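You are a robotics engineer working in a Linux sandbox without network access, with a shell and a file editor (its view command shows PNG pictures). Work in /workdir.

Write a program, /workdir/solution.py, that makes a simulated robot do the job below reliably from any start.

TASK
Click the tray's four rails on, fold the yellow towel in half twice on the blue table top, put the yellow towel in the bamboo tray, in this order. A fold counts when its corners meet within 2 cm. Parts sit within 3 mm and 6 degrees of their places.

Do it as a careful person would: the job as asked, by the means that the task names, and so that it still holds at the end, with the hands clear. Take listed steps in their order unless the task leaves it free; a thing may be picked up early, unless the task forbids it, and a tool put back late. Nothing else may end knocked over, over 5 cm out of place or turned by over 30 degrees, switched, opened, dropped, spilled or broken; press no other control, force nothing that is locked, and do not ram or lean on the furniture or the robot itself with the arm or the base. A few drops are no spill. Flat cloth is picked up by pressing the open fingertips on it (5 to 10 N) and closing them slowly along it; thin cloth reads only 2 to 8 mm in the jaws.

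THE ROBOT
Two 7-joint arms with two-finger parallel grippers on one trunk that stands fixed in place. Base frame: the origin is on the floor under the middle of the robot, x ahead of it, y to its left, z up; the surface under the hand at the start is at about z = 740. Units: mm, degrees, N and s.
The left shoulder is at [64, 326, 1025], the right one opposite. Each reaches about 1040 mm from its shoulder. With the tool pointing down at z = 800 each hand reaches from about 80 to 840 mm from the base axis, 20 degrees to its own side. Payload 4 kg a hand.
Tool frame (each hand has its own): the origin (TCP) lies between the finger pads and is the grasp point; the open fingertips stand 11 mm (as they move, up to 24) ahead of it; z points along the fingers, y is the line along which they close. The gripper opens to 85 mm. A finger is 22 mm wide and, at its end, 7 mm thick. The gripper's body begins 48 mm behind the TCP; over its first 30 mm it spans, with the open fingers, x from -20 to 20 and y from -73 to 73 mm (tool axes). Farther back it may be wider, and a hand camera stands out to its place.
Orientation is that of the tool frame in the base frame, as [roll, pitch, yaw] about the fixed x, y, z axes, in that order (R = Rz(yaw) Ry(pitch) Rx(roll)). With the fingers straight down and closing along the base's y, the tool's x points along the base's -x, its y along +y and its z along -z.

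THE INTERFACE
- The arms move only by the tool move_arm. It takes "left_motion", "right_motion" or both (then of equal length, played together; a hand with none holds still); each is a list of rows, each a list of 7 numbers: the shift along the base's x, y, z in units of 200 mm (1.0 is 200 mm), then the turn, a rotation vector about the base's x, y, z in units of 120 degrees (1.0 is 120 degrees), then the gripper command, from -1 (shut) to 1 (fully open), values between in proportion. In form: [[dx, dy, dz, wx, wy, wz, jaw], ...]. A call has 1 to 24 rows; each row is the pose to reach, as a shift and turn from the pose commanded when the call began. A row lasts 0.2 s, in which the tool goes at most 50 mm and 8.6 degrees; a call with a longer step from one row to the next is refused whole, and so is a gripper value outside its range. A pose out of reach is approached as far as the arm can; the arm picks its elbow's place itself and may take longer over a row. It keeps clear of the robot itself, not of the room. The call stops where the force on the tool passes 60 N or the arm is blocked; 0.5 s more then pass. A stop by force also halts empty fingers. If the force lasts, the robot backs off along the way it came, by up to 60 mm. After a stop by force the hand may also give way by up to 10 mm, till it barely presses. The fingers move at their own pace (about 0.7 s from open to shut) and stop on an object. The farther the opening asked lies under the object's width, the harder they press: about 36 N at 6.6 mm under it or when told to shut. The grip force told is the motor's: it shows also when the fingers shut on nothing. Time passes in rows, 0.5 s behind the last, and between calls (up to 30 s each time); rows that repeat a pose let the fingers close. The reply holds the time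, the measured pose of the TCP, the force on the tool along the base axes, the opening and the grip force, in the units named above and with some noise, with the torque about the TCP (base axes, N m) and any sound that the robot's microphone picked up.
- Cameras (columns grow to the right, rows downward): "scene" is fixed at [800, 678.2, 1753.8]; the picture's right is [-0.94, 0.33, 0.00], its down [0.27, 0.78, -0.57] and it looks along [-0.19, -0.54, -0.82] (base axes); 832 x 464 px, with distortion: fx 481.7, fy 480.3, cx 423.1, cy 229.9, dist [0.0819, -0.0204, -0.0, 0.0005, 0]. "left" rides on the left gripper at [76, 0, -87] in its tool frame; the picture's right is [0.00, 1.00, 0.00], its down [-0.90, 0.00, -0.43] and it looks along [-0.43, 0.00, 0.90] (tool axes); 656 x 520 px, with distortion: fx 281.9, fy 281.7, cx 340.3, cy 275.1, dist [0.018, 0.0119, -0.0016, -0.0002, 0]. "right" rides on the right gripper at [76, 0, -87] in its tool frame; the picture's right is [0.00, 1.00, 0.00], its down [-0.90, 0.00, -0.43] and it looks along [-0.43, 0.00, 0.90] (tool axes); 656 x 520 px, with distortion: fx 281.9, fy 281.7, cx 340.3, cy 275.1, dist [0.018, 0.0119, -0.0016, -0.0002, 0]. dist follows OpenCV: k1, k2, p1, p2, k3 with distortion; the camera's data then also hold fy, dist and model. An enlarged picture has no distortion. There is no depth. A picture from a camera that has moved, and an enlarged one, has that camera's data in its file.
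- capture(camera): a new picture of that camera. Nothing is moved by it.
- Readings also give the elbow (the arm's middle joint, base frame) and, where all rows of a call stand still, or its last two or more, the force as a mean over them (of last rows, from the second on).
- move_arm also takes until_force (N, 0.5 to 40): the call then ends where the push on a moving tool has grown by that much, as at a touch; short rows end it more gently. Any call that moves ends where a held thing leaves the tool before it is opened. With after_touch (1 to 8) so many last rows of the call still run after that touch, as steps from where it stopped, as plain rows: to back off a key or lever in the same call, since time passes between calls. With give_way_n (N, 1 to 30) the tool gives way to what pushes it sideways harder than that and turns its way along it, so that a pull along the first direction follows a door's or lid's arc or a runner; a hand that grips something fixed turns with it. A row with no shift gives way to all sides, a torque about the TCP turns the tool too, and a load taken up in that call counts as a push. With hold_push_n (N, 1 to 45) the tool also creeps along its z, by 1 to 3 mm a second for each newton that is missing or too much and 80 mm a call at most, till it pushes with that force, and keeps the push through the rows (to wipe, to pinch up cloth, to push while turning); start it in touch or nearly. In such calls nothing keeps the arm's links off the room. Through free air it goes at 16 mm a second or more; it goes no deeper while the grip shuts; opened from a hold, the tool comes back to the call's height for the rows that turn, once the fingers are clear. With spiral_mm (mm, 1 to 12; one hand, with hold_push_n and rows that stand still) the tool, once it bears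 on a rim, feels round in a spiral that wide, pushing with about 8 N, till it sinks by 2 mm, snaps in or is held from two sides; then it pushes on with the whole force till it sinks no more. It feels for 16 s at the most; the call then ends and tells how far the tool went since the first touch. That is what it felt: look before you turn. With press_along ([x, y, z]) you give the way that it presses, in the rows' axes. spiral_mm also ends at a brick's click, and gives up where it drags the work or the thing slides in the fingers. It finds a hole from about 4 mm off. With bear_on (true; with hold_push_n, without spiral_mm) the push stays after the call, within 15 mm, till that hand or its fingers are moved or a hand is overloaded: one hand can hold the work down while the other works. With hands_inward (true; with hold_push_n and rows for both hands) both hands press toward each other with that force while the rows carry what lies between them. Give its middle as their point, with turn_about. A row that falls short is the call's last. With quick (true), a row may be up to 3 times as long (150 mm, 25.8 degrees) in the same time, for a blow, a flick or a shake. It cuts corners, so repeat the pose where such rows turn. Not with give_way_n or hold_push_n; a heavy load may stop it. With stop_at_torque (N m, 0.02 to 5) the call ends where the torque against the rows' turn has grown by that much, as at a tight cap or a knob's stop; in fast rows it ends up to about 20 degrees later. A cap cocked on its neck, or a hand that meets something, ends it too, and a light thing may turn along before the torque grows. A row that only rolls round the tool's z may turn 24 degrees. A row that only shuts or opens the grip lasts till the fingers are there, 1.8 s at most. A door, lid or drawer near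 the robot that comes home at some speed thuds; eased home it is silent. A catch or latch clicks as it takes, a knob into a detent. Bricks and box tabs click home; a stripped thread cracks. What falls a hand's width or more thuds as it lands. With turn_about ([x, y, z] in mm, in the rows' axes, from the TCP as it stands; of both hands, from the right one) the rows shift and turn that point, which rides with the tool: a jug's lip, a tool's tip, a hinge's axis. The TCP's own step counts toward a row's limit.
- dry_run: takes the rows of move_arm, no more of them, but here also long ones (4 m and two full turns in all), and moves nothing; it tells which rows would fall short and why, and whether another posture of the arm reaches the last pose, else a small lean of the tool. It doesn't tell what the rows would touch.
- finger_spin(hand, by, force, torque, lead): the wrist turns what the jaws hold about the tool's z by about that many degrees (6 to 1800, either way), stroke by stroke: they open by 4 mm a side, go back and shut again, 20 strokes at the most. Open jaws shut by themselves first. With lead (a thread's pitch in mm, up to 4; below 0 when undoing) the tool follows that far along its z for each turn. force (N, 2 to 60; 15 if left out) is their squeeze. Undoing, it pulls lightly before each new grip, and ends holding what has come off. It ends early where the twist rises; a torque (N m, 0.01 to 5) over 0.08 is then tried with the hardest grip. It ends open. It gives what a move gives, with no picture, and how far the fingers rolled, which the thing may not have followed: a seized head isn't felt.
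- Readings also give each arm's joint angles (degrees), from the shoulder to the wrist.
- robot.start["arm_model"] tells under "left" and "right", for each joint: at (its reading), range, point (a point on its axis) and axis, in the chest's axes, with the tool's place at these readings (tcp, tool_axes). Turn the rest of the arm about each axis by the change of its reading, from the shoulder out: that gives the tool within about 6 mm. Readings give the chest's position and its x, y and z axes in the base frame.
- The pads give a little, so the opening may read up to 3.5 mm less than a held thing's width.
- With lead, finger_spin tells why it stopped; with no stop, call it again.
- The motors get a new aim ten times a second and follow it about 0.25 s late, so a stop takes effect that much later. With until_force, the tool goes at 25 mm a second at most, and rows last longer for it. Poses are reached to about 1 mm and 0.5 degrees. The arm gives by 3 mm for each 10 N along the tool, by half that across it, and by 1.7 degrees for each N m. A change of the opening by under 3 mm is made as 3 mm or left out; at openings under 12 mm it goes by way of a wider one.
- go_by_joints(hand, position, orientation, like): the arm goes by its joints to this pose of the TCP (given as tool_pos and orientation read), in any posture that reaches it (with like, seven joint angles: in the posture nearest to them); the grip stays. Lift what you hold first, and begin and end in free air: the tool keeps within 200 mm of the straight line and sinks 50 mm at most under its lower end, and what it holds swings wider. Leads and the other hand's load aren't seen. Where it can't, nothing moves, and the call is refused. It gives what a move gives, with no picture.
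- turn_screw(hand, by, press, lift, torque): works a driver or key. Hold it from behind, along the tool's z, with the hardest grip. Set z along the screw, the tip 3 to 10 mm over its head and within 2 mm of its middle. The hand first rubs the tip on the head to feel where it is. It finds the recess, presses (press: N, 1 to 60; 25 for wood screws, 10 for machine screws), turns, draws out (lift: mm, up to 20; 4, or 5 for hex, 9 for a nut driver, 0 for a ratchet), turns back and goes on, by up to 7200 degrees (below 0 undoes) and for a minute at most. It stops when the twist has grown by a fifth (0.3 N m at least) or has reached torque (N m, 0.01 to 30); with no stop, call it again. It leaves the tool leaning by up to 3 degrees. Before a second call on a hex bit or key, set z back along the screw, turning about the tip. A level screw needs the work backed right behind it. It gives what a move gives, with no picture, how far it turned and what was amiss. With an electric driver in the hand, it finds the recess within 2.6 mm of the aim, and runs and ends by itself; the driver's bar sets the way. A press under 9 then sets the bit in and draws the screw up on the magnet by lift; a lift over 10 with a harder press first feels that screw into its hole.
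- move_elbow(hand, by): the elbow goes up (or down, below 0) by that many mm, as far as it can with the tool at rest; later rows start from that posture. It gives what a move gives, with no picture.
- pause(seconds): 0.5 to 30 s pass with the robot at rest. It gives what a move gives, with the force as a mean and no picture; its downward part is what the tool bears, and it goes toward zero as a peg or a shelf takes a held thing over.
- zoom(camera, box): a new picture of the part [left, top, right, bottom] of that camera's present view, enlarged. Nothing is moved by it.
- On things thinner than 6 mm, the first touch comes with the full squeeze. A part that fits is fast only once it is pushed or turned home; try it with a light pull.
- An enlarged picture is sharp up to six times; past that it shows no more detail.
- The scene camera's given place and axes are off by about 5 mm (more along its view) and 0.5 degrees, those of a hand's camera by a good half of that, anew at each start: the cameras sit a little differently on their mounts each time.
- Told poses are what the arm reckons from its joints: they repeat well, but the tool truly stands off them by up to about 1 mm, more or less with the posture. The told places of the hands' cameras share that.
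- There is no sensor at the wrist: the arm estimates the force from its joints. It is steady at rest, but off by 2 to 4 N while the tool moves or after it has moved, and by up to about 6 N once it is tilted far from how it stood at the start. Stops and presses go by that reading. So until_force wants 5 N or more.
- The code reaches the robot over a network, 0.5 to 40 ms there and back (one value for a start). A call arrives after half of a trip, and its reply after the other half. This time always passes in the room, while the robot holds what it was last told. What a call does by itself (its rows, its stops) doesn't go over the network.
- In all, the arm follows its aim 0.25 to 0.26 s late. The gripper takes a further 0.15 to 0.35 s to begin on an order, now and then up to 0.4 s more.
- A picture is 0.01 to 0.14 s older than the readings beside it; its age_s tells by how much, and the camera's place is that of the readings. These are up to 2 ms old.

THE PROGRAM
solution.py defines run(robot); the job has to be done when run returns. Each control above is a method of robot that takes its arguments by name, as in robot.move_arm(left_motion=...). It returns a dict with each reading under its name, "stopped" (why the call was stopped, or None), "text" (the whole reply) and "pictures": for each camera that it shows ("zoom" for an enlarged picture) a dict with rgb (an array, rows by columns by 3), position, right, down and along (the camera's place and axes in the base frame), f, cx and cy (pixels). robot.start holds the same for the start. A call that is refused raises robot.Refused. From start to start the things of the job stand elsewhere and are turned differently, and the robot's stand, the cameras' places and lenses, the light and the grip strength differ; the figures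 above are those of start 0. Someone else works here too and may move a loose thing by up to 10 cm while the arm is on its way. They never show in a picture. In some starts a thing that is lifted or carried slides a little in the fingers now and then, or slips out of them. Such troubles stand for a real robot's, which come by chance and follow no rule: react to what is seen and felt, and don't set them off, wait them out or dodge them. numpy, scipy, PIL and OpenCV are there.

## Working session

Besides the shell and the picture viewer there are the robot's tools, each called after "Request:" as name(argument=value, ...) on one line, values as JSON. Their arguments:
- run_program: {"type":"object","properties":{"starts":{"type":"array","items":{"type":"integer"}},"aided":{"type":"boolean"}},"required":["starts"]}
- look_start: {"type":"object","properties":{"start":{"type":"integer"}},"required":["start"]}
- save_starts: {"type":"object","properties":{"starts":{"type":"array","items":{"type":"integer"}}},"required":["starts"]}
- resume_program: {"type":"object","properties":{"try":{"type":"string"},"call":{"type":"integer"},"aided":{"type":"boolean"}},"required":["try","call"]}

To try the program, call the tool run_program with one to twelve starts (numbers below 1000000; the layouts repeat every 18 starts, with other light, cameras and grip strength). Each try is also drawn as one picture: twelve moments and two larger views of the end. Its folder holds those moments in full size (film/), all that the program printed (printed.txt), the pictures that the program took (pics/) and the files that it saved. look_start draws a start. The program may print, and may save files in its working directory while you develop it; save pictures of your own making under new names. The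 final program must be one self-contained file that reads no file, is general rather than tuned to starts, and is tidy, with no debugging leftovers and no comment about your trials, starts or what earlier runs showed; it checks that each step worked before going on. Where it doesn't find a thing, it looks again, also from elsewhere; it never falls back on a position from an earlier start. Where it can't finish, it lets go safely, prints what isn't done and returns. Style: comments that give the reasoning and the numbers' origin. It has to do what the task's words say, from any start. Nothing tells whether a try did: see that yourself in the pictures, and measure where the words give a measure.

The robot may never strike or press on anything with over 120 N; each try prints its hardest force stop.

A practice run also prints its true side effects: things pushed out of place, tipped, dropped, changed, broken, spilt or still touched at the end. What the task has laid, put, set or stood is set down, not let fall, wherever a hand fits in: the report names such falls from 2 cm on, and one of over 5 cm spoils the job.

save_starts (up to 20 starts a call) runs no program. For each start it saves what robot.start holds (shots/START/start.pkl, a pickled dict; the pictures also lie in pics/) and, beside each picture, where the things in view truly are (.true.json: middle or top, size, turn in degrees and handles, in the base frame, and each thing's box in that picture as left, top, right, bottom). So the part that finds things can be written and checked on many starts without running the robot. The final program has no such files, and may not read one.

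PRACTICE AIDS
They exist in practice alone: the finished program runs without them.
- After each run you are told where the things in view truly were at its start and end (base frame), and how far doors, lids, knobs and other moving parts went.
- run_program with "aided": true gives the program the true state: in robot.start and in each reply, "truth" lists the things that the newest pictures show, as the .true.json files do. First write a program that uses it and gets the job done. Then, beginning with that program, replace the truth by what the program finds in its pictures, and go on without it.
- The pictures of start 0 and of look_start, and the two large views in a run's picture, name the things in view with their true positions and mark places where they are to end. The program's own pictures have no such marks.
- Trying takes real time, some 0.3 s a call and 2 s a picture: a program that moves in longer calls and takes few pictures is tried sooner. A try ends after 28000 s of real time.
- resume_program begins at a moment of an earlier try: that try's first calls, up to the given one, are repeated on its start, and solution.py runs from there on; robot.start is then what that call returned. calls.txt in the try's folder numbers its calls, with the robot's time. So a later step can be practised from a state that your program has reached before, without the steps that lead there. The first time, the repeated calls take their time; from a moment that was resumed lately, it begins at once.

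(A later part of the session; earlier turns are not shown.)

```bash
cd /workdir/dev; cat towelwork.py; echo ------; cat x5.py; echo -----; cat cx.py; echo -----; cat m2.py m3.py dbg.py
```

```text
# ---------------------------------------------------------------- handling cloth

def tray_gap(bench, xy):
    """How far xy lies from the tray's outline."""
    local = (np.asarray(xy) - bench.tray[:2]) @ np.array([way(bench.tray[2]), across(way(bench.tray[2]))]).T
    return np.linalg.norm(np.maximum(np.abs(local) - TRAY_HALF, 0), axis=-1)


def near_x(bench):
    """How near to the robot cloth may lie."""
    return max(bench.table[0] - TABLE_HALF[0] + 25, 390.0)


def free_y(bench, width, wanted):
    """The y nearest to wanted at which cloth of that width lies clear of the tray and of the top's left edge."""
    return min(max(wanted, tray_box(bench.tray)[:, 1].max() + width / 2 + 40),
               bench.table[1] + TABLE_HALF[1] - width / 2 - 40)


def see_towel(bench, distance=420.0):
    """The whole towel in one picture of the right hand's camera, which is the calibrated one."""
    xy = bench.table - [50, 0] if bench.towel is None else bench.towel
    for shift in (None, (-60, 120), (-60, -200), (80, 0), (-120, 260)):
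        if shift:
            xy, distance = bench.table + shift, 540.0
        for _ in range(3):
            view = bench.look_at("right", xy, distance)
            update_tray(bench, view)
            try:
                cloth = Cloth(bench, view)
            except Mishap:
                break
            bench.towel = cloth.middle
            if cloth.whole and dist(cloth.middle, xy) < 100:
                return cloth
            xy, distance = cloth.middle, min(distance + 70 * (not cloth.whole), 560.0)
    raise Stuck("the towel was not found")


def abreast(middle, heading, gap, z, lean=(0.0, 0.0), opening=0.0):
    """Both hands with their fingertips that far apart; heading leads from the right hand to the left."""
    return {h: reaching(h, at(middle + SIDE[h] * way(heading) * gap / 2, z), heading, np.asarray(lean, float), opening)
            for h in HANDS}


def press_down(bench, cloth, poses):
    """Set the fingertips on the cloth with 7 N, after a last look that it still lies as it did."""
    bench.go_empty(30, **{h: changed(poses[h], shift=(0, 0, 110)) if h in poses else aside(h) for h in HANDS})
    if cloth.has_moved(bench.look(max(poses))):
        raise Mishap("the towel has been moved")
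    bench.move(**poses)
    bench.move(**{h: bench.q[h] for h in poses}, rest=6, hold_push_n=7, press_along=DOWN)


def carry(bench, stations, step=22.0):
    """Take the held cloth through these poses of the hands, and make sure that it is still held."""
    bench.move(**{h: [s[h] for s in stations] for h in stations[0]}, step=step)
    if min(bench.width(h) for h in stations[0]) < 0.8:
        raise Mishap("the cloth slipped from the fingers")


def swing_round(start, end, gap):
    """Stations from one (middle, heading, z) to another that keep the cloth between the hands taut."""
    return [abreast(*(np.add(a, np.subtract(b, a) * t) for a, b in zip(start[:2], end[:2])), gap, start[2] + t * (end[2] - start[2]))
            for t in np.linspace(0, 1, 2 + int(abs(end[1] - start[1]) / 15))]


def pinch(bench, cloth, middle, heading, gap, span, creep=(0.0, 0.0)):
    """Press the open fingertips on the cloth and shut them along it. With creep, a level direction,
    the hands move so that the finger on that side stands still."""
    press_down(bench, cloth, abreast(middle, heading, gap, TABLE_Z + 12, opening=span))
    bench.move(**{h: [changed(bench.q[h], opening=w, shift=at(creep, 0) * (span - w) / 2)
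                      for w in np.linspace(span - 4, 0, int(span / 5))] for h in HANDS}, rest=2, hold_push_n=7)
    if min(bench.width(h) for h in HANDS) < 0.8:
        unpinch(bench, span, creep)
        raise Mishap("the fingers missed the cloth")


def unpinch(bench, span, creep=(0.0, 0.0)):
    """The pinch in reverse: the pressed fingertips draw the ridge flat as they open."""
    bench.move(**{h: bench.q[h] for h in HANDS}, rest=6, hold_push_n=5)
    bench.move(**{h: [changed(bench.q[h], opening=w, shift=at(creep, 0) * (bench.width(h) - w) / 2)
                      for w in np.linspace(8, span, int(span / 5))] for h in HANDS}, rest=2, hold_push_n=5)


def let_go(bench):
    low = [h for h in HANDS if bench.q[h][2] < CARRY_Z or bench.q[h][6] < 30]
    if low:
        bench.move(**{h: changed(bench.q[h], opening=max(bench.q[h][6], 50)) for h in low})
        for hand in low:
            bench.lift(hand, CARRY_Z + 40)


# ---------------------------------------------------------------- spreading the towel

def handle(bench, cloth, corner):
    """Where to press on the cloth to draw out that corner (signs of x and y), and how surely it is one."""
    sure = {t.index: float(ramp(-t.share, -0.40, -0.27)) for t in cloth.tips}
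    out = (cloth.outline - cloth.middle) * corner
    merit = out.sum(1) / 280 + [sure.get(k, 0) for k in range(len(out))]
    merit[(out.min(1) < 0) | (tray_gap(bench, cloth.outline) < 40) | (bench.inside(cloth.outline) < 10)] = -1
    k = merit.argmax()
    if merit[k] < 0:
        return None, 0.0
    return cloth.outline[k] + 16 * unit(cloth.inner(k) - cloth.outline[k]), max(sure.get(k, 0), 0.2)


def draw_out(bench, cloth, size):
    """Each hand presses on a corner and slides it to where the flat towel has it. A pinch that near
    to a corner would curl it for good; a fingertip just slips off once the cloth is taut."""
    half = np.asarray(size) / 2
    centre = np.array([near_x(bench) + half[0], free_y(bench, size[1], 80)])
    options = {hand: [] for hand in HANDS}
    for hand in HANDS:
        for corner in np.array([(1, SIDE[hand]), (-1, SIDE[hand])]):
            start, sure = handle(bench, cloth, corner)
            goal = centre + corner * (half - 12)
            if sure:
                options[hand].append((sure ** 2 * min(dist(start, goal) + 5, 120), start, goal, corner))
    choices = [{hand: option} for hand in HANDS for option in options[hand]]
    choices += [dict(left=a, right=b) for a in options["left"] for b in options["right"] if dist(a[1], b[1]) > 130]
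    if not choices:
        raise Mishap("no corner of the towel can be reached")
    picks = max(choices, key=lambda c: sum(option[0] for option in c.values()))
    # No corner is pushed into the heap: first the hands part from where they are, then they go sideways.
    shift = np.zeros(2)
    for _, start, goal, corner in picks.values():
        shift = np.where((start - goal - shift) * corner > 0, start - goal, shift)
    heading = angle(picks["left"][1] - picks["right"][1]) - 90 if len(picks) == 2 else 0.0
    press_down(bench, cloth, {h: reaching(h, at(p[1], TABLE_Z + 8), heading, opening=0) for h, p in picks.items()})
    bench.move(**{h: [reaching(h, at(p[2] + s, tip_of(bench.q[h])[2]), heading, opening=0) for s in (shift, shift * [1, 0])]
                  for h, p in picks.items()}, step=12, hold_push_n=7, press_along=DOWN)
    bench.move(**{h: reaching(h, at(tip_of(bench.q[h]), CARRY_Z), heading, opening=0) for h in picks})
    bench.move(**{h: changed(bench.q[h], opening=85) for h in picks})
    bench.towel = centre + shift * [1, 0]


def first_crease(cloth):
    """Where the line that halves the towel's length meets the long hems, if it lies flat enough to tell.
    One end may be tucked in, as that falls out when it hangs: the other is told by the plaid."""
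    shape = cloth.shape(0)
    if shape.size[0] > shape.size[1]:
        shape = cloth.shape(shape.heading + 90)
    if shape.size[1] < 375:
        return None
    found = []
    for end in (1, 3):
        points, doubt = [], 20 * (1 - shape.kept[end])
        for k in (0, 2):
            start, stop = shape.side(k)[::1 if (k + 3) % 4 == end else -1]
            along, inward = unit(stop - start), unit(shape.side_middle(k + 2) - shape.side_middle(k))
            point = start + along * TOWEL[0] / 2
            off = cloth.stripe_near(point + 24 * inward, along)
            if off is None or abs(off) > 12 or cloth.keeps_to(point - 150 * along, point + 70 * along) < 0.85:
                break
            points.append(point + along * (off - np.clip(off, -3, 3)))
            doubt += max(abs(off) - 4, 0)
        if len(points) == 2 and abs(dist(*points) - TOWEL[1]) < 12 and doubt < 10:
            found.append((doubt, end, points))
    return min(found)[2] if found else None


# ---------------------------------------------------------------- folding

def between(a, b):
    """Middle and heading for the hands at two points: the left one takes what lies left, or farther out."""
    return (a + b) / 2, 55 + wrap(angle(a - b) - 55, 180)


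def fold(bench, cloth, crease, extent, span, place, direction):
    """Pinch up the crease near both its ends, so that the halves hang down together, and lay them down
    about that place, their free ends pointing in that direction. extent is the cloth's across the crease."""
    middle, heading = between(*crease)
    gap, hang, ahead = dist(*crease) - 50, (extent - span) / 2, way(direction)
    pinch(bench, cloth, middle, heading, gap, span)
    room = np.abs(ahead) * extent / 4 + np.abs(across(ahead)) * dist(*crease) / 2
    bench.towel = np.array([max(place[0], near_x(bench) + room[0] - 10), free_y(bench, 2 * room[1], place[1])])
    end = bench.towel + ahead * (extent / 4 - hang + 10)
    top = TABLE_Z + hang + 25
    carry(bench, swing_round((middle, heading, top), (end + ahead * (hang + 35), direction + 90, top), gap), 20)
    # The fingers tip over with the ridge that they hold, and draw back off it.
    carry(bench, [abreast(end + ahead * s, direction + 90, gap, TABLE_Z + z, ahead * lean)
                  for s, z, lean in ((0.4 * hang + 20, 0.4 * hang + 5, 18), (0, 12, 32))], 15)
    bench.move(**{h: changed(bench.q[h], opening=22) for h in HANDS})
    bench.move(**{h: [changed(bench.q[h], shift=at(-50 * ahead, z), lean=ahead * lean) for z, lean in ((28, 25), (130, 0))]
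                  for h in HANDS}, step=18)
    let_go(bench)


def stow(bench, cloth):
    """Carry the twice folded towel into the tray, which stands crosswise within reach of both hands."""
    shape = cloth.shape(-20)
    span, gap, lap = 85.0, shape.size[1] - 52, 26.0
    free = shape.size[0] - span - lap
    heading = angle(np.subtract(*shape.side(2)))
    ahead = way(heading - 90)
    held = shape.side_middle(2) + ahead * (lap + span)
    pinch(bench, cloth, held - ahead * span / 2, heading, gap, span, ahead)
    turn = 90 + wrap(bench.tray[2] - 90, 180)
    inward = way(turn - 90)
    goal = bench.tray[:2] + inward * (shape.size[0] / 2 - free)
    carry(bench, [abreast(held + 0.6 * free * ahead, heading, gap, TABLE_Z + free + 10)]
          + swing_round((held + free * ahead, heading, 900), (goal + inward * free, turn, 900), gap), 15)
    carry(bench, [abreast(goal + inward * s, turn, gap, FLOOR_Z + z) for s, z in ((free, free + 15), (-8, lap + 8), (5, 10), (0, 9))], 15)
    unpinch(bench, span, inward)
    bench.towel = bench.tray[:2]
    let_go(bench)
------
def towel_stage(A):
    for i in range(8):
        C=see_towel(A)
        cr=first_crease(C)
        if cr: break
        try: draw_out(A,C,TOWEL[::-1])
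        except Mishap as m: log('MISHAP',m); let_go(A)
    else: return log('NOT SPREAD')
    log('SPREAD in',i); keep(A); fold(A,C,cr,TOWEL[0],50,(590,80),-40)
    C=see_towel(A,360); S=C.shape(-40); log('FOLD1',S.size,S.kept)
    fold(A,C,(S.side_middle(0),S.side_middle(2)),S.size[1],85,(610,150),-20)
    C=see_towel(A,300); S=C.shape(-20); log('FOLD2',S.size,S.kept)
    locate_tray(A)
    if A.tray_home is None: A.tray_home=A.tray.copy()
    drag_tray(A,np.array([max(near_x(A)+100,480),-190,A.tray[2]+wrap(90-A.tray[2],180)]))
    C=see_towel(A,300)
    stow(A,C)
    C=see_towel(A,300); S=C.shape(0); log('STOWED',S.size,S.kept,S.corners.mean(0),A.tray)
    drag_tray(A,A.tray_home); tc('END')
-----


def boot(robot,state=None,n='',hl=0,hr=0):
    A=Bench(robot)
    if state:
        d=_pickle.load(open(f'/workdir/runs/{state}/state{n}.pkl','rb')); q=d.pop('q'); vars(A).update(d)
        hl,hr=q['left'][3],q['right'][3]
    for h,hd in zip(HANDS,(hl,hr)):
        A.q[h][3]=hd+wrap(A.q[h][3]-hd); A.q[h][6]=A.width(h) if A.width(h)>14 else 0
    return A
def keep(A):
    for f in('state.pkl',f'state{_N[0]}.pkl'): _pickle.dump({k:v for k,v in vars(A).items() if k not in('robot','reply','overview')},open(f,'wb'))
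def tc(tag=''):
    t=truth('towel')
    if not t: log(tag,'towel unseen'); return None
    t=t[0]; c=np.array(t['own_corners']); D=np.linalg.norm(c[:,None]-c,axis=2).round().astype(int)
    log(tag,str(c.astype(int).tolist()).replace(', ',','),[D[0,1],D[1,2],D[2,3],D[3,0],D[0,2],D[1,3]],t['lies_open'],int(t['top_z']))
    return c
def tw(A,tag='',cam='scene'):
    A.robot.capture(camera=cam); return tc(tag)
def W(A,tag): log('  ',tag,'w',A.width('left'),A.width('right'),'tips',tip_of(A.q['left']),tip_of(A.q['right']))
def draw(C,size=330):
    v=C.view; L=grid(C.middle,180,(size*.8,size),742,1.4); im=np.clip(v.sample(L,np.exp(v.log)-12),0,255).astype(np.uint8).copy()
    px=lambda p:tuple(int(x) for x in ((L[0,0,:2]-p)/1.4)[::-1])
    for i,t in enumerate(C.tips):
        cv2.line(im,px(t.point),px(t.inner),(255,0,255),1); cv2.putText(im,f'{t.share:.2f} {t.hemmed:.1f}',px(t.point),0,.4,(255,255,255),1)
    for t in truth('towel'):
        for i,c in enumerate(t['own_corners']): cv2.circle(im,px(np.array(c[:2])),3,(255,0,0),1)
    if C.shape(0).kept.min()>.5: cv2.polylines(im,[np.array([px(p) for p in C.shape(0).corners])],True,(0,255,255),1)
    cv2.putText(im,f'{C.area:.2f}',(4,34),0,.45,(255,255,255),1)
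    cv2.imwrite(f'c{_N[0]:03d}.png',im[...,::-1])
_see=see_towel
def see_towel(A,*a):
    C=_see(A,*a); draw(C); keep(A); tc(f'see {C.area:.2f}'); return C
trace('pinch',after=lambda r,b,*a:['w',b.width('left'),b.width('right')])
trace('carry',after=lambda r,b,*a:['w',b.width('left'),b.width('right')])
trace('first_crease',after=lambda r,c:[c.shape(0).size,c.shape(0).kept])
trace('press_down',after=lambda r,b,c,p:[tip_of(b.q[h])[:2] for h in p])
_fmt0=_fmt
def _fmt(x): return '' if isinstance(x,Cloth) else _fmt0(x)
-----
def run(robot):
  try:
    A=boot(robot,'029_start19'); A.towel=np.array([570,10.])
    towel_stage(A)
  except Exception: log('FAILED',_tb.format_exc())
_carry=carry
def carry(b,st,step=22.):
    _carry(b,st,step)
    if b.q['left'][2]>860: tw(b,'  hang')
def run(robot):
    A = Bench(robot)
    try:
        survey(A)
        click_rails_on(A)
        log('RAILS DONE'); keep(A)
        towel_stage(A)
    except Exception as e:
        log('FAILED',_tb.format_exc()[-400:])


# ---- development only
import time as _time, pickle as _pickle, json as _json, functools as _ft, traceback as _tb
_LOG = open('log.txt', 'w'); _B=[None]; _N=[0]; _TRUTH=[[]]
def log(*a):
    with np.printoptions(precision=1, suppress=True, linewidth=250, floatmode='maxprec'):
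        t=_B[0].reply['time_s'] if _B[0] is not None and hasattr(_B[0],'reply') else 0
        print(f'[{_N[0]} {t:.0f}s]',*[_fmt(x) for x in a], file=_LOG, flush=True)
def _fmt(x):
    if isinstance(x,(float,np.floating)): return f'{x:.2f}' if abs(x)<10 else f'{x:.1f}'
    if isinstance(x,(tuple,list)): return '('+' '.join(str(_fmt(y)) for y in x)+')'
    if isinstance(x,np.ndarray) and x.size>24: return f'<{x.shape}>'
    if isinstance(x,(View,Bench)): return ''
    return x
print_=print
def print(*a,**k):
    if 'file' not in k: log('PRINT',*a)
    print_(*a,**k)
def truth(name,r=None):
    return [t for t in (_TRUTH[0] if r is None else r.get('truth', [])) if name in t['name'] and 'centre' in t]
class _Robot:
    def __init__(s,r): s.r=r; s.start=r.start; s.Refused=r.Refused
    def __getattr__(s,n):
        f=getattr(s.r,n)
        def g(**k):
            _N[0]+=1; r=f(**k)
            if n in('capture','zoom'): _TRUTH[0]=r.get('truth',[])
            elif n!='dry_run':
                st=r.get('stopped')
                print_(_N[0],n,round(r['time_s']),*[np.round(r[h+k]).astype(int).tolist() for h in HANDS for k in('_tool_pos','_joint angles','_elbow')],file=_J,flush=True)
                if n=='go_by_joints' and _N[0]>2: log('  reset',k['hand'])
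                if (st and 'as much as was asked' not in st) or r.get('heard'): log('  STOP' if st else '  heard',(st or '').replace('; the commanded pose is now the measured one','')[:200],r.get('heard'))
                if 'out of reach' in r['text']: log('  REACH',[l for l in r['text'].split('\n') if 'out of reach' in l or 'joint angles' in l],_B[0].q)
            return r
        return g
_init=Bench.__init__
def _i(self,robot): _B[0]=self; _init(self,_Robot(robot))
Bench.__init__=_i
def trace(*names,after=None):
    for n in names:
        def mk(n,f):
            def g(*a,**k):
                if after is None: log('>',n,*a[1:])
                r=f(*a,**k)
                if after is not None: log('<',n,r,*after(r,*a))
                return r
            return g
        globals()[n]=mk(n,globals()[n])
def brief(A,h,tag=''):
    log('  ',tag,h,A.q[h],'w',A.width(h),'F',np.array(A.reply[h+'_ft_force']))
def joints(A): log('    joints',np.round(A.reply['left_joint angles']),np.round(A.reply['right_joint angles']))
def _near(name,p):
    T=truth(name)
    if not T: return None
    t=min(T,key=lambda t:dist(t['centre'][:2],p[:2])); return (np.array(t['centre']),t['yaw'],t['tilt'])
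trace('move_rail','hand_over','seat_rail','drag_tray','set_down')
trace('measure_rail',after=lambda r,b,h,g:[h,'true',r and _near('rail',r.middle)])
trace('calibrate_on_tray',after=lambda r,b:[b.tray,b.mount['right'],'table',b.table])
trace('rail_in_hand',after=lambda r,v,q,l:['true',(lambda t:t and ((t[0][:2]-q[:2])@way(q[3]),(t[0][:2]-q[:2])@across(way(q[3])),q[2]-t[0][2],t[2]))(_near('rail',q)),'tray',_B[0].tray,_near('bamboo',q)])
trace('check_rails',after=lambda r,b:[b.filled])
_J=open('joints.txt','w')
def zoom(bench,point,mm=120):
    p=bench.robot.capture(camera='scene')['pictures']['scene']
    R=np.array([p['right'],p['down'],p['along']]); c=R@(np.array(point,float)-p['position'])
    u,v=p['cx']+p['f']*c[0]/c[2],p['cy']+p['f']*c[1]/c[2]; r=mm*p['f']/c[2]
    return bench.robot.zoom(camera='scene',box=[int(u-r),int(v-r*.7),int(u+r),int(v+r*.7)])
```

```bash
cd /workdir/dev; cat tray.py; cat rails.py
```

```text
# ---------------------------------------------------------------- seeing the tray

TRAY_HALF = np.array([150.0, 113.0])     # outer half length and half width
RIM = 14.0                               # width of the rim; the pins stand on its middle line
FLOOR_Z, RIM_Z, RAIL_TOP = 748.0, 766.0, 792.0
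LONG, SHORT = 210.0, 140.0               # the rails' lengths


def slot(tray, k):
    """Middle, outward direction and rail length of side k of the tray (x, y, heading of its length)."""
    out = way(tray[2] + 90.0 * k)
    return tray[:2] + out * (TRAY_HALF[k % 2] - RIM / 2), out, (SHORT, LONG)[k % 2]


def search_tray(view, middle, reach):
    """The rectangle within reach of middle that has bamboo inside and, on most sides, none outside."""
    cell, best = 3.0, (0.0, None)
    level = grid(middle, 0, (reach + 200, reach + 200), RIM_Z - 8, cell)
    # The towel counts half: it may lie in the tray, but folded once it is also just the tray's size.
    wood = view.sample(level, ramp(view.red, 0.15, 0.3) * (1 - ramp(view.yellow - view.red, 0.3, 0.45) / 2) * view.seen)
    blue = view.sample(level, view.blue)
    n = len(level)
    length, width = np.round(2 * TRAY_HALF / cell).astype(int)
    for heading in np.arange(0.0, 180.0, 2.0):
        turn = cv2.getRotationMatrix2D(((n - 1) / 2, (n - 1) / 2), -heading, 1.0)
        w, b = cv2.warpAffine(wood, turn, (n, n)), cv2.warpAffine(blue, turn, (n, n))
        # The neighbouring table is wood too: only blue all round tells the tray from it.
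        blue_within = cv2.blur(b, (width, length))
        ring = (cv2.blur(b, (width + 10, length + 10)) * (width + 10) * (length + 10)
                - blue_within * width * length) / (10 * (width + length + 10))
        score = (cv2.blur(w, (width, length)) - 4 * blue_within).clip(0) ** 2 * ring
        i, j = np.unravel_index(score.argmax(), score.shape)
        if score[i, j] > best[0]:
            u, v = (np.array([i, j]) - (n - 1) / 2) * cell
            best = (score[i, j], np.array([*(middle + u * way(heading) + v * across(way(heading))), heading]))
    return best[1] if best[0] > 0.2 else None


def tray_outline(view, tray, filled, span):
    """Pixels on the tray's outline against the blue top, each with its side and height."""
    found = []
    for k in range(4):
        _, out, length = slot(tray, k)
        base = tray[:2] + out * TRAY_HALF[k % 2]
        outside = (view.place[:2] - base) @ out
        if abs(outside) < 6:
            continue
        z = TABLE_Z if outside > 0 else RIM_Z       # from outside, the wall's foot is the outline
        t = np.arange(-TRAY_HALF[1 - k % 2] + 6, TRAY_HALF[1 - k % 2] - 5, 3.0)
        if k in filled and outside < 0:
            t = t[np.abs(t) > length / 2 + 4]
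        points = at(base, z) + t[:, None] * at(across(out), 0)
        normals = np.tile(at(out, 0), (len(t), 1))
        points = points + view.edges(points, normals, span)[:, None] * normals
        sides = points[:, None] + np.array([-2.5, 2.5])[None, :, None] * normals[:, None]
        red, yellow = view.sample(sides, view.red), view.sample(sides, view.yellow)
        bamboo = (yellow[:, 0] - red[:, 0] > -0.03) & (yellow[:, 0] - red[:, 0] < 0.35)
        good = view.shows(sides).all(1) & (red[:, 0] - red[:, 1] > 0.17) & bamboo
        found += [(*uv, k, z) for uv in view.pixels(points[good])]
    return np.array(found).reshape(-1, 4)


def fit_tray(views, tray, filled, mount=None):
    """Refine the tray's pose on its outline. Given a mount and views from several headings, the
    camera's mounting error is solved with it. The pose is None if too little of the outline fits."""
    x = np.concatenate([tray, [0.0], [] if mount is None else mount])
    for span in (12.0, 5.0, 2.5):
        outlines = [tray_outline(v, x[:3], filled, span) for v in views]
        if sum(map(len, outlines)) < 20:
            return None, mount

        def misses(x):
            parts = []
            for view, o in zip(views, outlines):
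                if mount is not None:
                    view.correct(x[4:])
                side = o[:, 2].astype(int)
                p = view.on_level(o[:, :2], o[:, 3])[:, :2] - x[:2]
                parts.append((p * way(x[2] + 90.0 * side).T).sum(1) - TRAY_HALF[side % 2] - x[3])
            # x[3] takes up the blur of the edge; the mount is told to about 3 mm and 0.3 degrees.
            parts.append(x[3:] / np.array([0.3, 3, 3, 3, 0.3, 0.3, 0.3])[:len(x) - 3])
            return np.concatenate(parts)

        x = least_squares(misses, x, loss="soft_l1", f_scale=0.3).x
    side = np.concatenate([o[:, 2] for o in outlines]) % 2
    close = np.abs(misses(x)[:len(side)]) < 1.2
    if close.mean() < 0.7 or min((close & (side == a)).sum() for a in (0, 1)) < 10:
        return None, mount
    return x[:3], (None if mount is None else x[4:])


# ---------------------------------------------------------------- seeing the rails

BAR_WIDE, BAR_THICK, POST = 15.0, 12.0, 14.0    # a bar, with a hollow round post under each end
POST_IN = 10.0                                  # a post's axis lies this far from the rail's end
UPRIGHT, LYING, OVERTURNED = 0.0, 90.0, 180.0   # a lying rail has its posts to the left of its heading
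BAR_HEIGHT = {UPRIGHT: POST + BAR_THICK / 2, LYING: BAR_WIDE / 2, OVERTURNED: BAR_THICK / 2}
OFF_HEIGHT = 8.0                                # a camera's told height may be off by this much

Rail = namedtuple("Rail", "middle heading length roll pitch", defaults=[0.0])     # middle: the bar's, in space


def axis_of(rail):
    level, rise = way(rail.pitch)
    return at(level * way(rail.heading), rise)


def foot_of(rail):
    return rail.middle[2] - BAR_HEIGHT[rail.roll]


def seated_rail(tray, k):
    middle, out, length = slot(tray, k)
    return Rail(at(middle, RIM_Z + BAR_HEIGHT[UPRIGHT]), angle(across(out)), length, UPRIGHT)


def rail_mask(view, rail):
    """The picture's window round the rail, and the share of each of its pixels that the rail covers."""
    along, left = axis_of(rail), at(across(way(rail.heading)), 0)
    posts = way(rail.roll) @ [np.cross(left, along), left]
    frame = np.array([along, posts, np.cross(along, posts)])
    bar = np.array([[i, j, k] for i in (-1, 1) for j in (-1, 1) for k in (-1, 1)]) * 0.5
    ring = BAR_WIDE / 2 * way(np.arange(0, 360, 30))
    post = np.array([[u, n, w] for n in (BAR_THICK / 2, BAR_THICK / 2 + POST) for u, w in ring.T])
    end = np.array([rail.length / 2 - POST_IN, 0, 0])
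    parts = [view.pixels(rail.middle + p @ frame)
             for p in (bar * [rail.length, BAR_THICK, BAR_WIDE], post + end, post - end)]
    size = np.array(view.seen.shape[::-1])
    low = np.clip(np.vstack(parts).min(0) - 1, 0, size - 2).astype(int)
    high = np.clip(np.vstack(parts).max(0) + 2, low + 1, size).astype(int)
    fine = np.zeros(3 * (high - low)[::-1], np.uint8)       # drawn three times as fine as the picture
    for p in parts:
        cv2.fillConvexPoly(fine, cv2.convexHull(np.round((p - low) * 3 + 1).astype(np.int32)), 255)
    cover = cv2.resize(fine, None, fx=1 / 3, fy=1 / 3, interpolation=cv2.INTER_AREA) / np.float32(255)
    return np.s_[low[1]:high[1], low[0]:high[0]], cover


def rail_coloured(view):
    return ramp(view.red, 0.1, 0.3) * ramp(view.red - view.yellow, -0.04, 0.04) * view.seen


def blank(evidence, view, rail):
    window, cover = rail_mask(view, rail)
    spot = np.zeros(evidence.shape, np.uint8)
    spot[window] = cover > 0
    evidence[cv2.dilate(spot, disc(3)) > 0] = -0.2


def rail_evidence(view, bench):
    """+1 where a pixel speaks for a loose rail, -1 against. Beyond the top's edge the furniture is as
    brown as a rail, so that colour counts for nothing there."""
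    # The side edges are taken from this very picture: they must be right to a pixel or two.
    rough = view.region(grid(bench.table, 0, TABLE_HALF + [-10, 10], TABLE_Z, 4.0).reshape(-1, 3))
    top = np.zeros(view.seen.shape, np.uint8)
    blue = cv2.findNonZero(cv2.morphologyEx((view.blue & rough).astype(np.uint8), cv2.MORPH_OPEN, disc(2)))
    if blue is not None:
        cv2.fillConvexPoly(top, cv2.convexHull(blue), 1)
    colour = rail_coloured(view)
    # Stripes in the shade of the towel's folds can look brown, but they are thinner than a rail.
    stripe = 5.0 * view.K[0, 0] / (view.place[2] - TABLE_Z)
    colour[cv2.morphologyEx((view.yellow - view.red > 0.25).astype(np.uint8), cv2.MORPH_CLOSE, disc(stripe)) > 0] = 0
    evidence = (colour * cv2.erode(top, disc(1)) - (1 - colour) * view.seen).astype(np.float32)
    for k in bench.filled:
        blank(evidence, view, seated_rail(bench.tray, k))
    return evidence


def rail_score(view, evidence, rail):
    """The evidence under the rail's outline, in square mm of the table, and as a share of the outline."""
    window, cover = rail_mask(view, rail)
    total = float((evidence[window] * cover).sum())
    ray = rail.middle - view.place
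    pixel = (ray @ view.R[2]) ** 3 / abs(ray[2]) / view.K[0, 0] ** 2
    return total * pixel, total / max(cover.sum(), 1.0)


def fit_rail(sights, guess, highest=TABLE_Z):
    """The rail near guess, in whichever way it lies, that best explains the pictures (each with its
    evidence; the first is the one from above). Its underside lies no higher than highest."""
    def merit(rail):
        masks = [rail_mask(view, rail) for view, _ in sights]
        return sum((evidence[window] * cover).sum() for (_, evidence), (window, cover) in zip(sights, masks))

    def neighbours(rail, step):
        for s in (step, -step):
            yield from (rail._replace(middle=rail.middle + s * at(way(rail.heading + a), 0)) for a in (0, 90))
            yield rail._replace(heading=rail.heading + 0.6 * s)
            if len(sights) > 1 and TABLE_Z - 2 * OFF_HEIGHT < foot_of(rail) + s < highest + 2 * OFF_HEIGHT:
                yield rail._replace(middle=rail.middle + s * UP)
            if highest > TABLE_Z:
                yield rail._replace(pitch=rail.pitch + s)

    fits, ray = [], guess.middle - sights[0][0].place
    for roll, turn in ((UPRIGHT, 0), (LYING, 0), (LYING, 180), (OVERTURNED, 0)):
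        slack = 1.5 * OFF_HEIGHT * (len(sights) > 1)
        heights = np.arange(TABLE_Z - slack, highest + slack + 1, 4.0) + BAR_HEIGHT[roll]
        rail = max((Rail(guess.middle + ray * (z - guess.middle[2]) / ray[2], guess.heading + turn, length, roll)
                    for z in heights for length in {guess.length, SHORT}), key=merit)
        best = merit(rail)
        for step in (6.0, 3.0, 1.5, 0.7):
            for _ in range(8):
                score, better = max(((merit(r), r) for r in neighbours(rail, step)), key=lambda fit: fit[0])
                if score <= best:
                    break
                best, rail = score, better
        fits.append((best, rail))
    return max(fits, key=lambda fit: fit[0])[1]


def search_rail(view, evidence, middle, reach):
    """The rough place of the best rail within reach of middle: a bar, with or without posts at its side."""
    cell, best = 2.5, (-np.inf, None)
    flat = view.sample(grid(middle, 0, (reach + LONG / 2,) * 2, TABLE_Z + 12, cell), evidence)
    n = len(flat)
    too_far = np.hypot(*(np.indices((n, n)) - (n - 1) / 2)) * cell > reach
    for heading in np.arange(0.0, 180.0, 3.0):
        turned = cv2.warpAffine(flat, cv2.getRotationMatrix2D(((n - 1) / 2, (n - 1) / 2), -heading, 1.0), (n, n))
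        post = cv2.boxFilter(turned, -1, (5, 5), normalize=False)
        for length in (SHORT, LONG):
            end = int((length / 2 - POST_IN) / cell)
            pair = np.roll(post, end, 0) + np.roll(post, -end, 0)
            score = (cv2.boxFilter(turned, -1, (5, int(length / cell) - 1), normalize=False)
                     + np.maximum(np.roll(pair, 5, 1), np.roll(pair, -5, 1)).clip(0))
            score[too_far] = -np.inf
            i, j = np.unravel_index(score.argmax(), score.shape)
            if score[i, j] > best[0]:
                u, v = (np.array([i, j]) - (n - 1) / 2) * cell
                xy = middle + u * way(heading) + v * across(way(heading))
                best = (score[i, j], Rail(at(xy, TABLE_Z + BAR_HEIGHT[LYING]), heading, length, LYING))
    return best[1]


def find_rails(view, bench, middle, reach, most):
    """Loose rails, each with the share of it that shows plainly against the top or the tray."""
    evidence, found = rail_evidence(view, bench), []
    while len(found) < most:
        rail = fit_rail([(view, evidence)], search_rail(view, evidence, middle, reach))
        area, share = rail_score(view, evidence, rail)
        if area < 150:      # two posts alone show 400 square mm
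            break
        found.append((rail, share))
        blank(evidence, view, rail)
    return found
```

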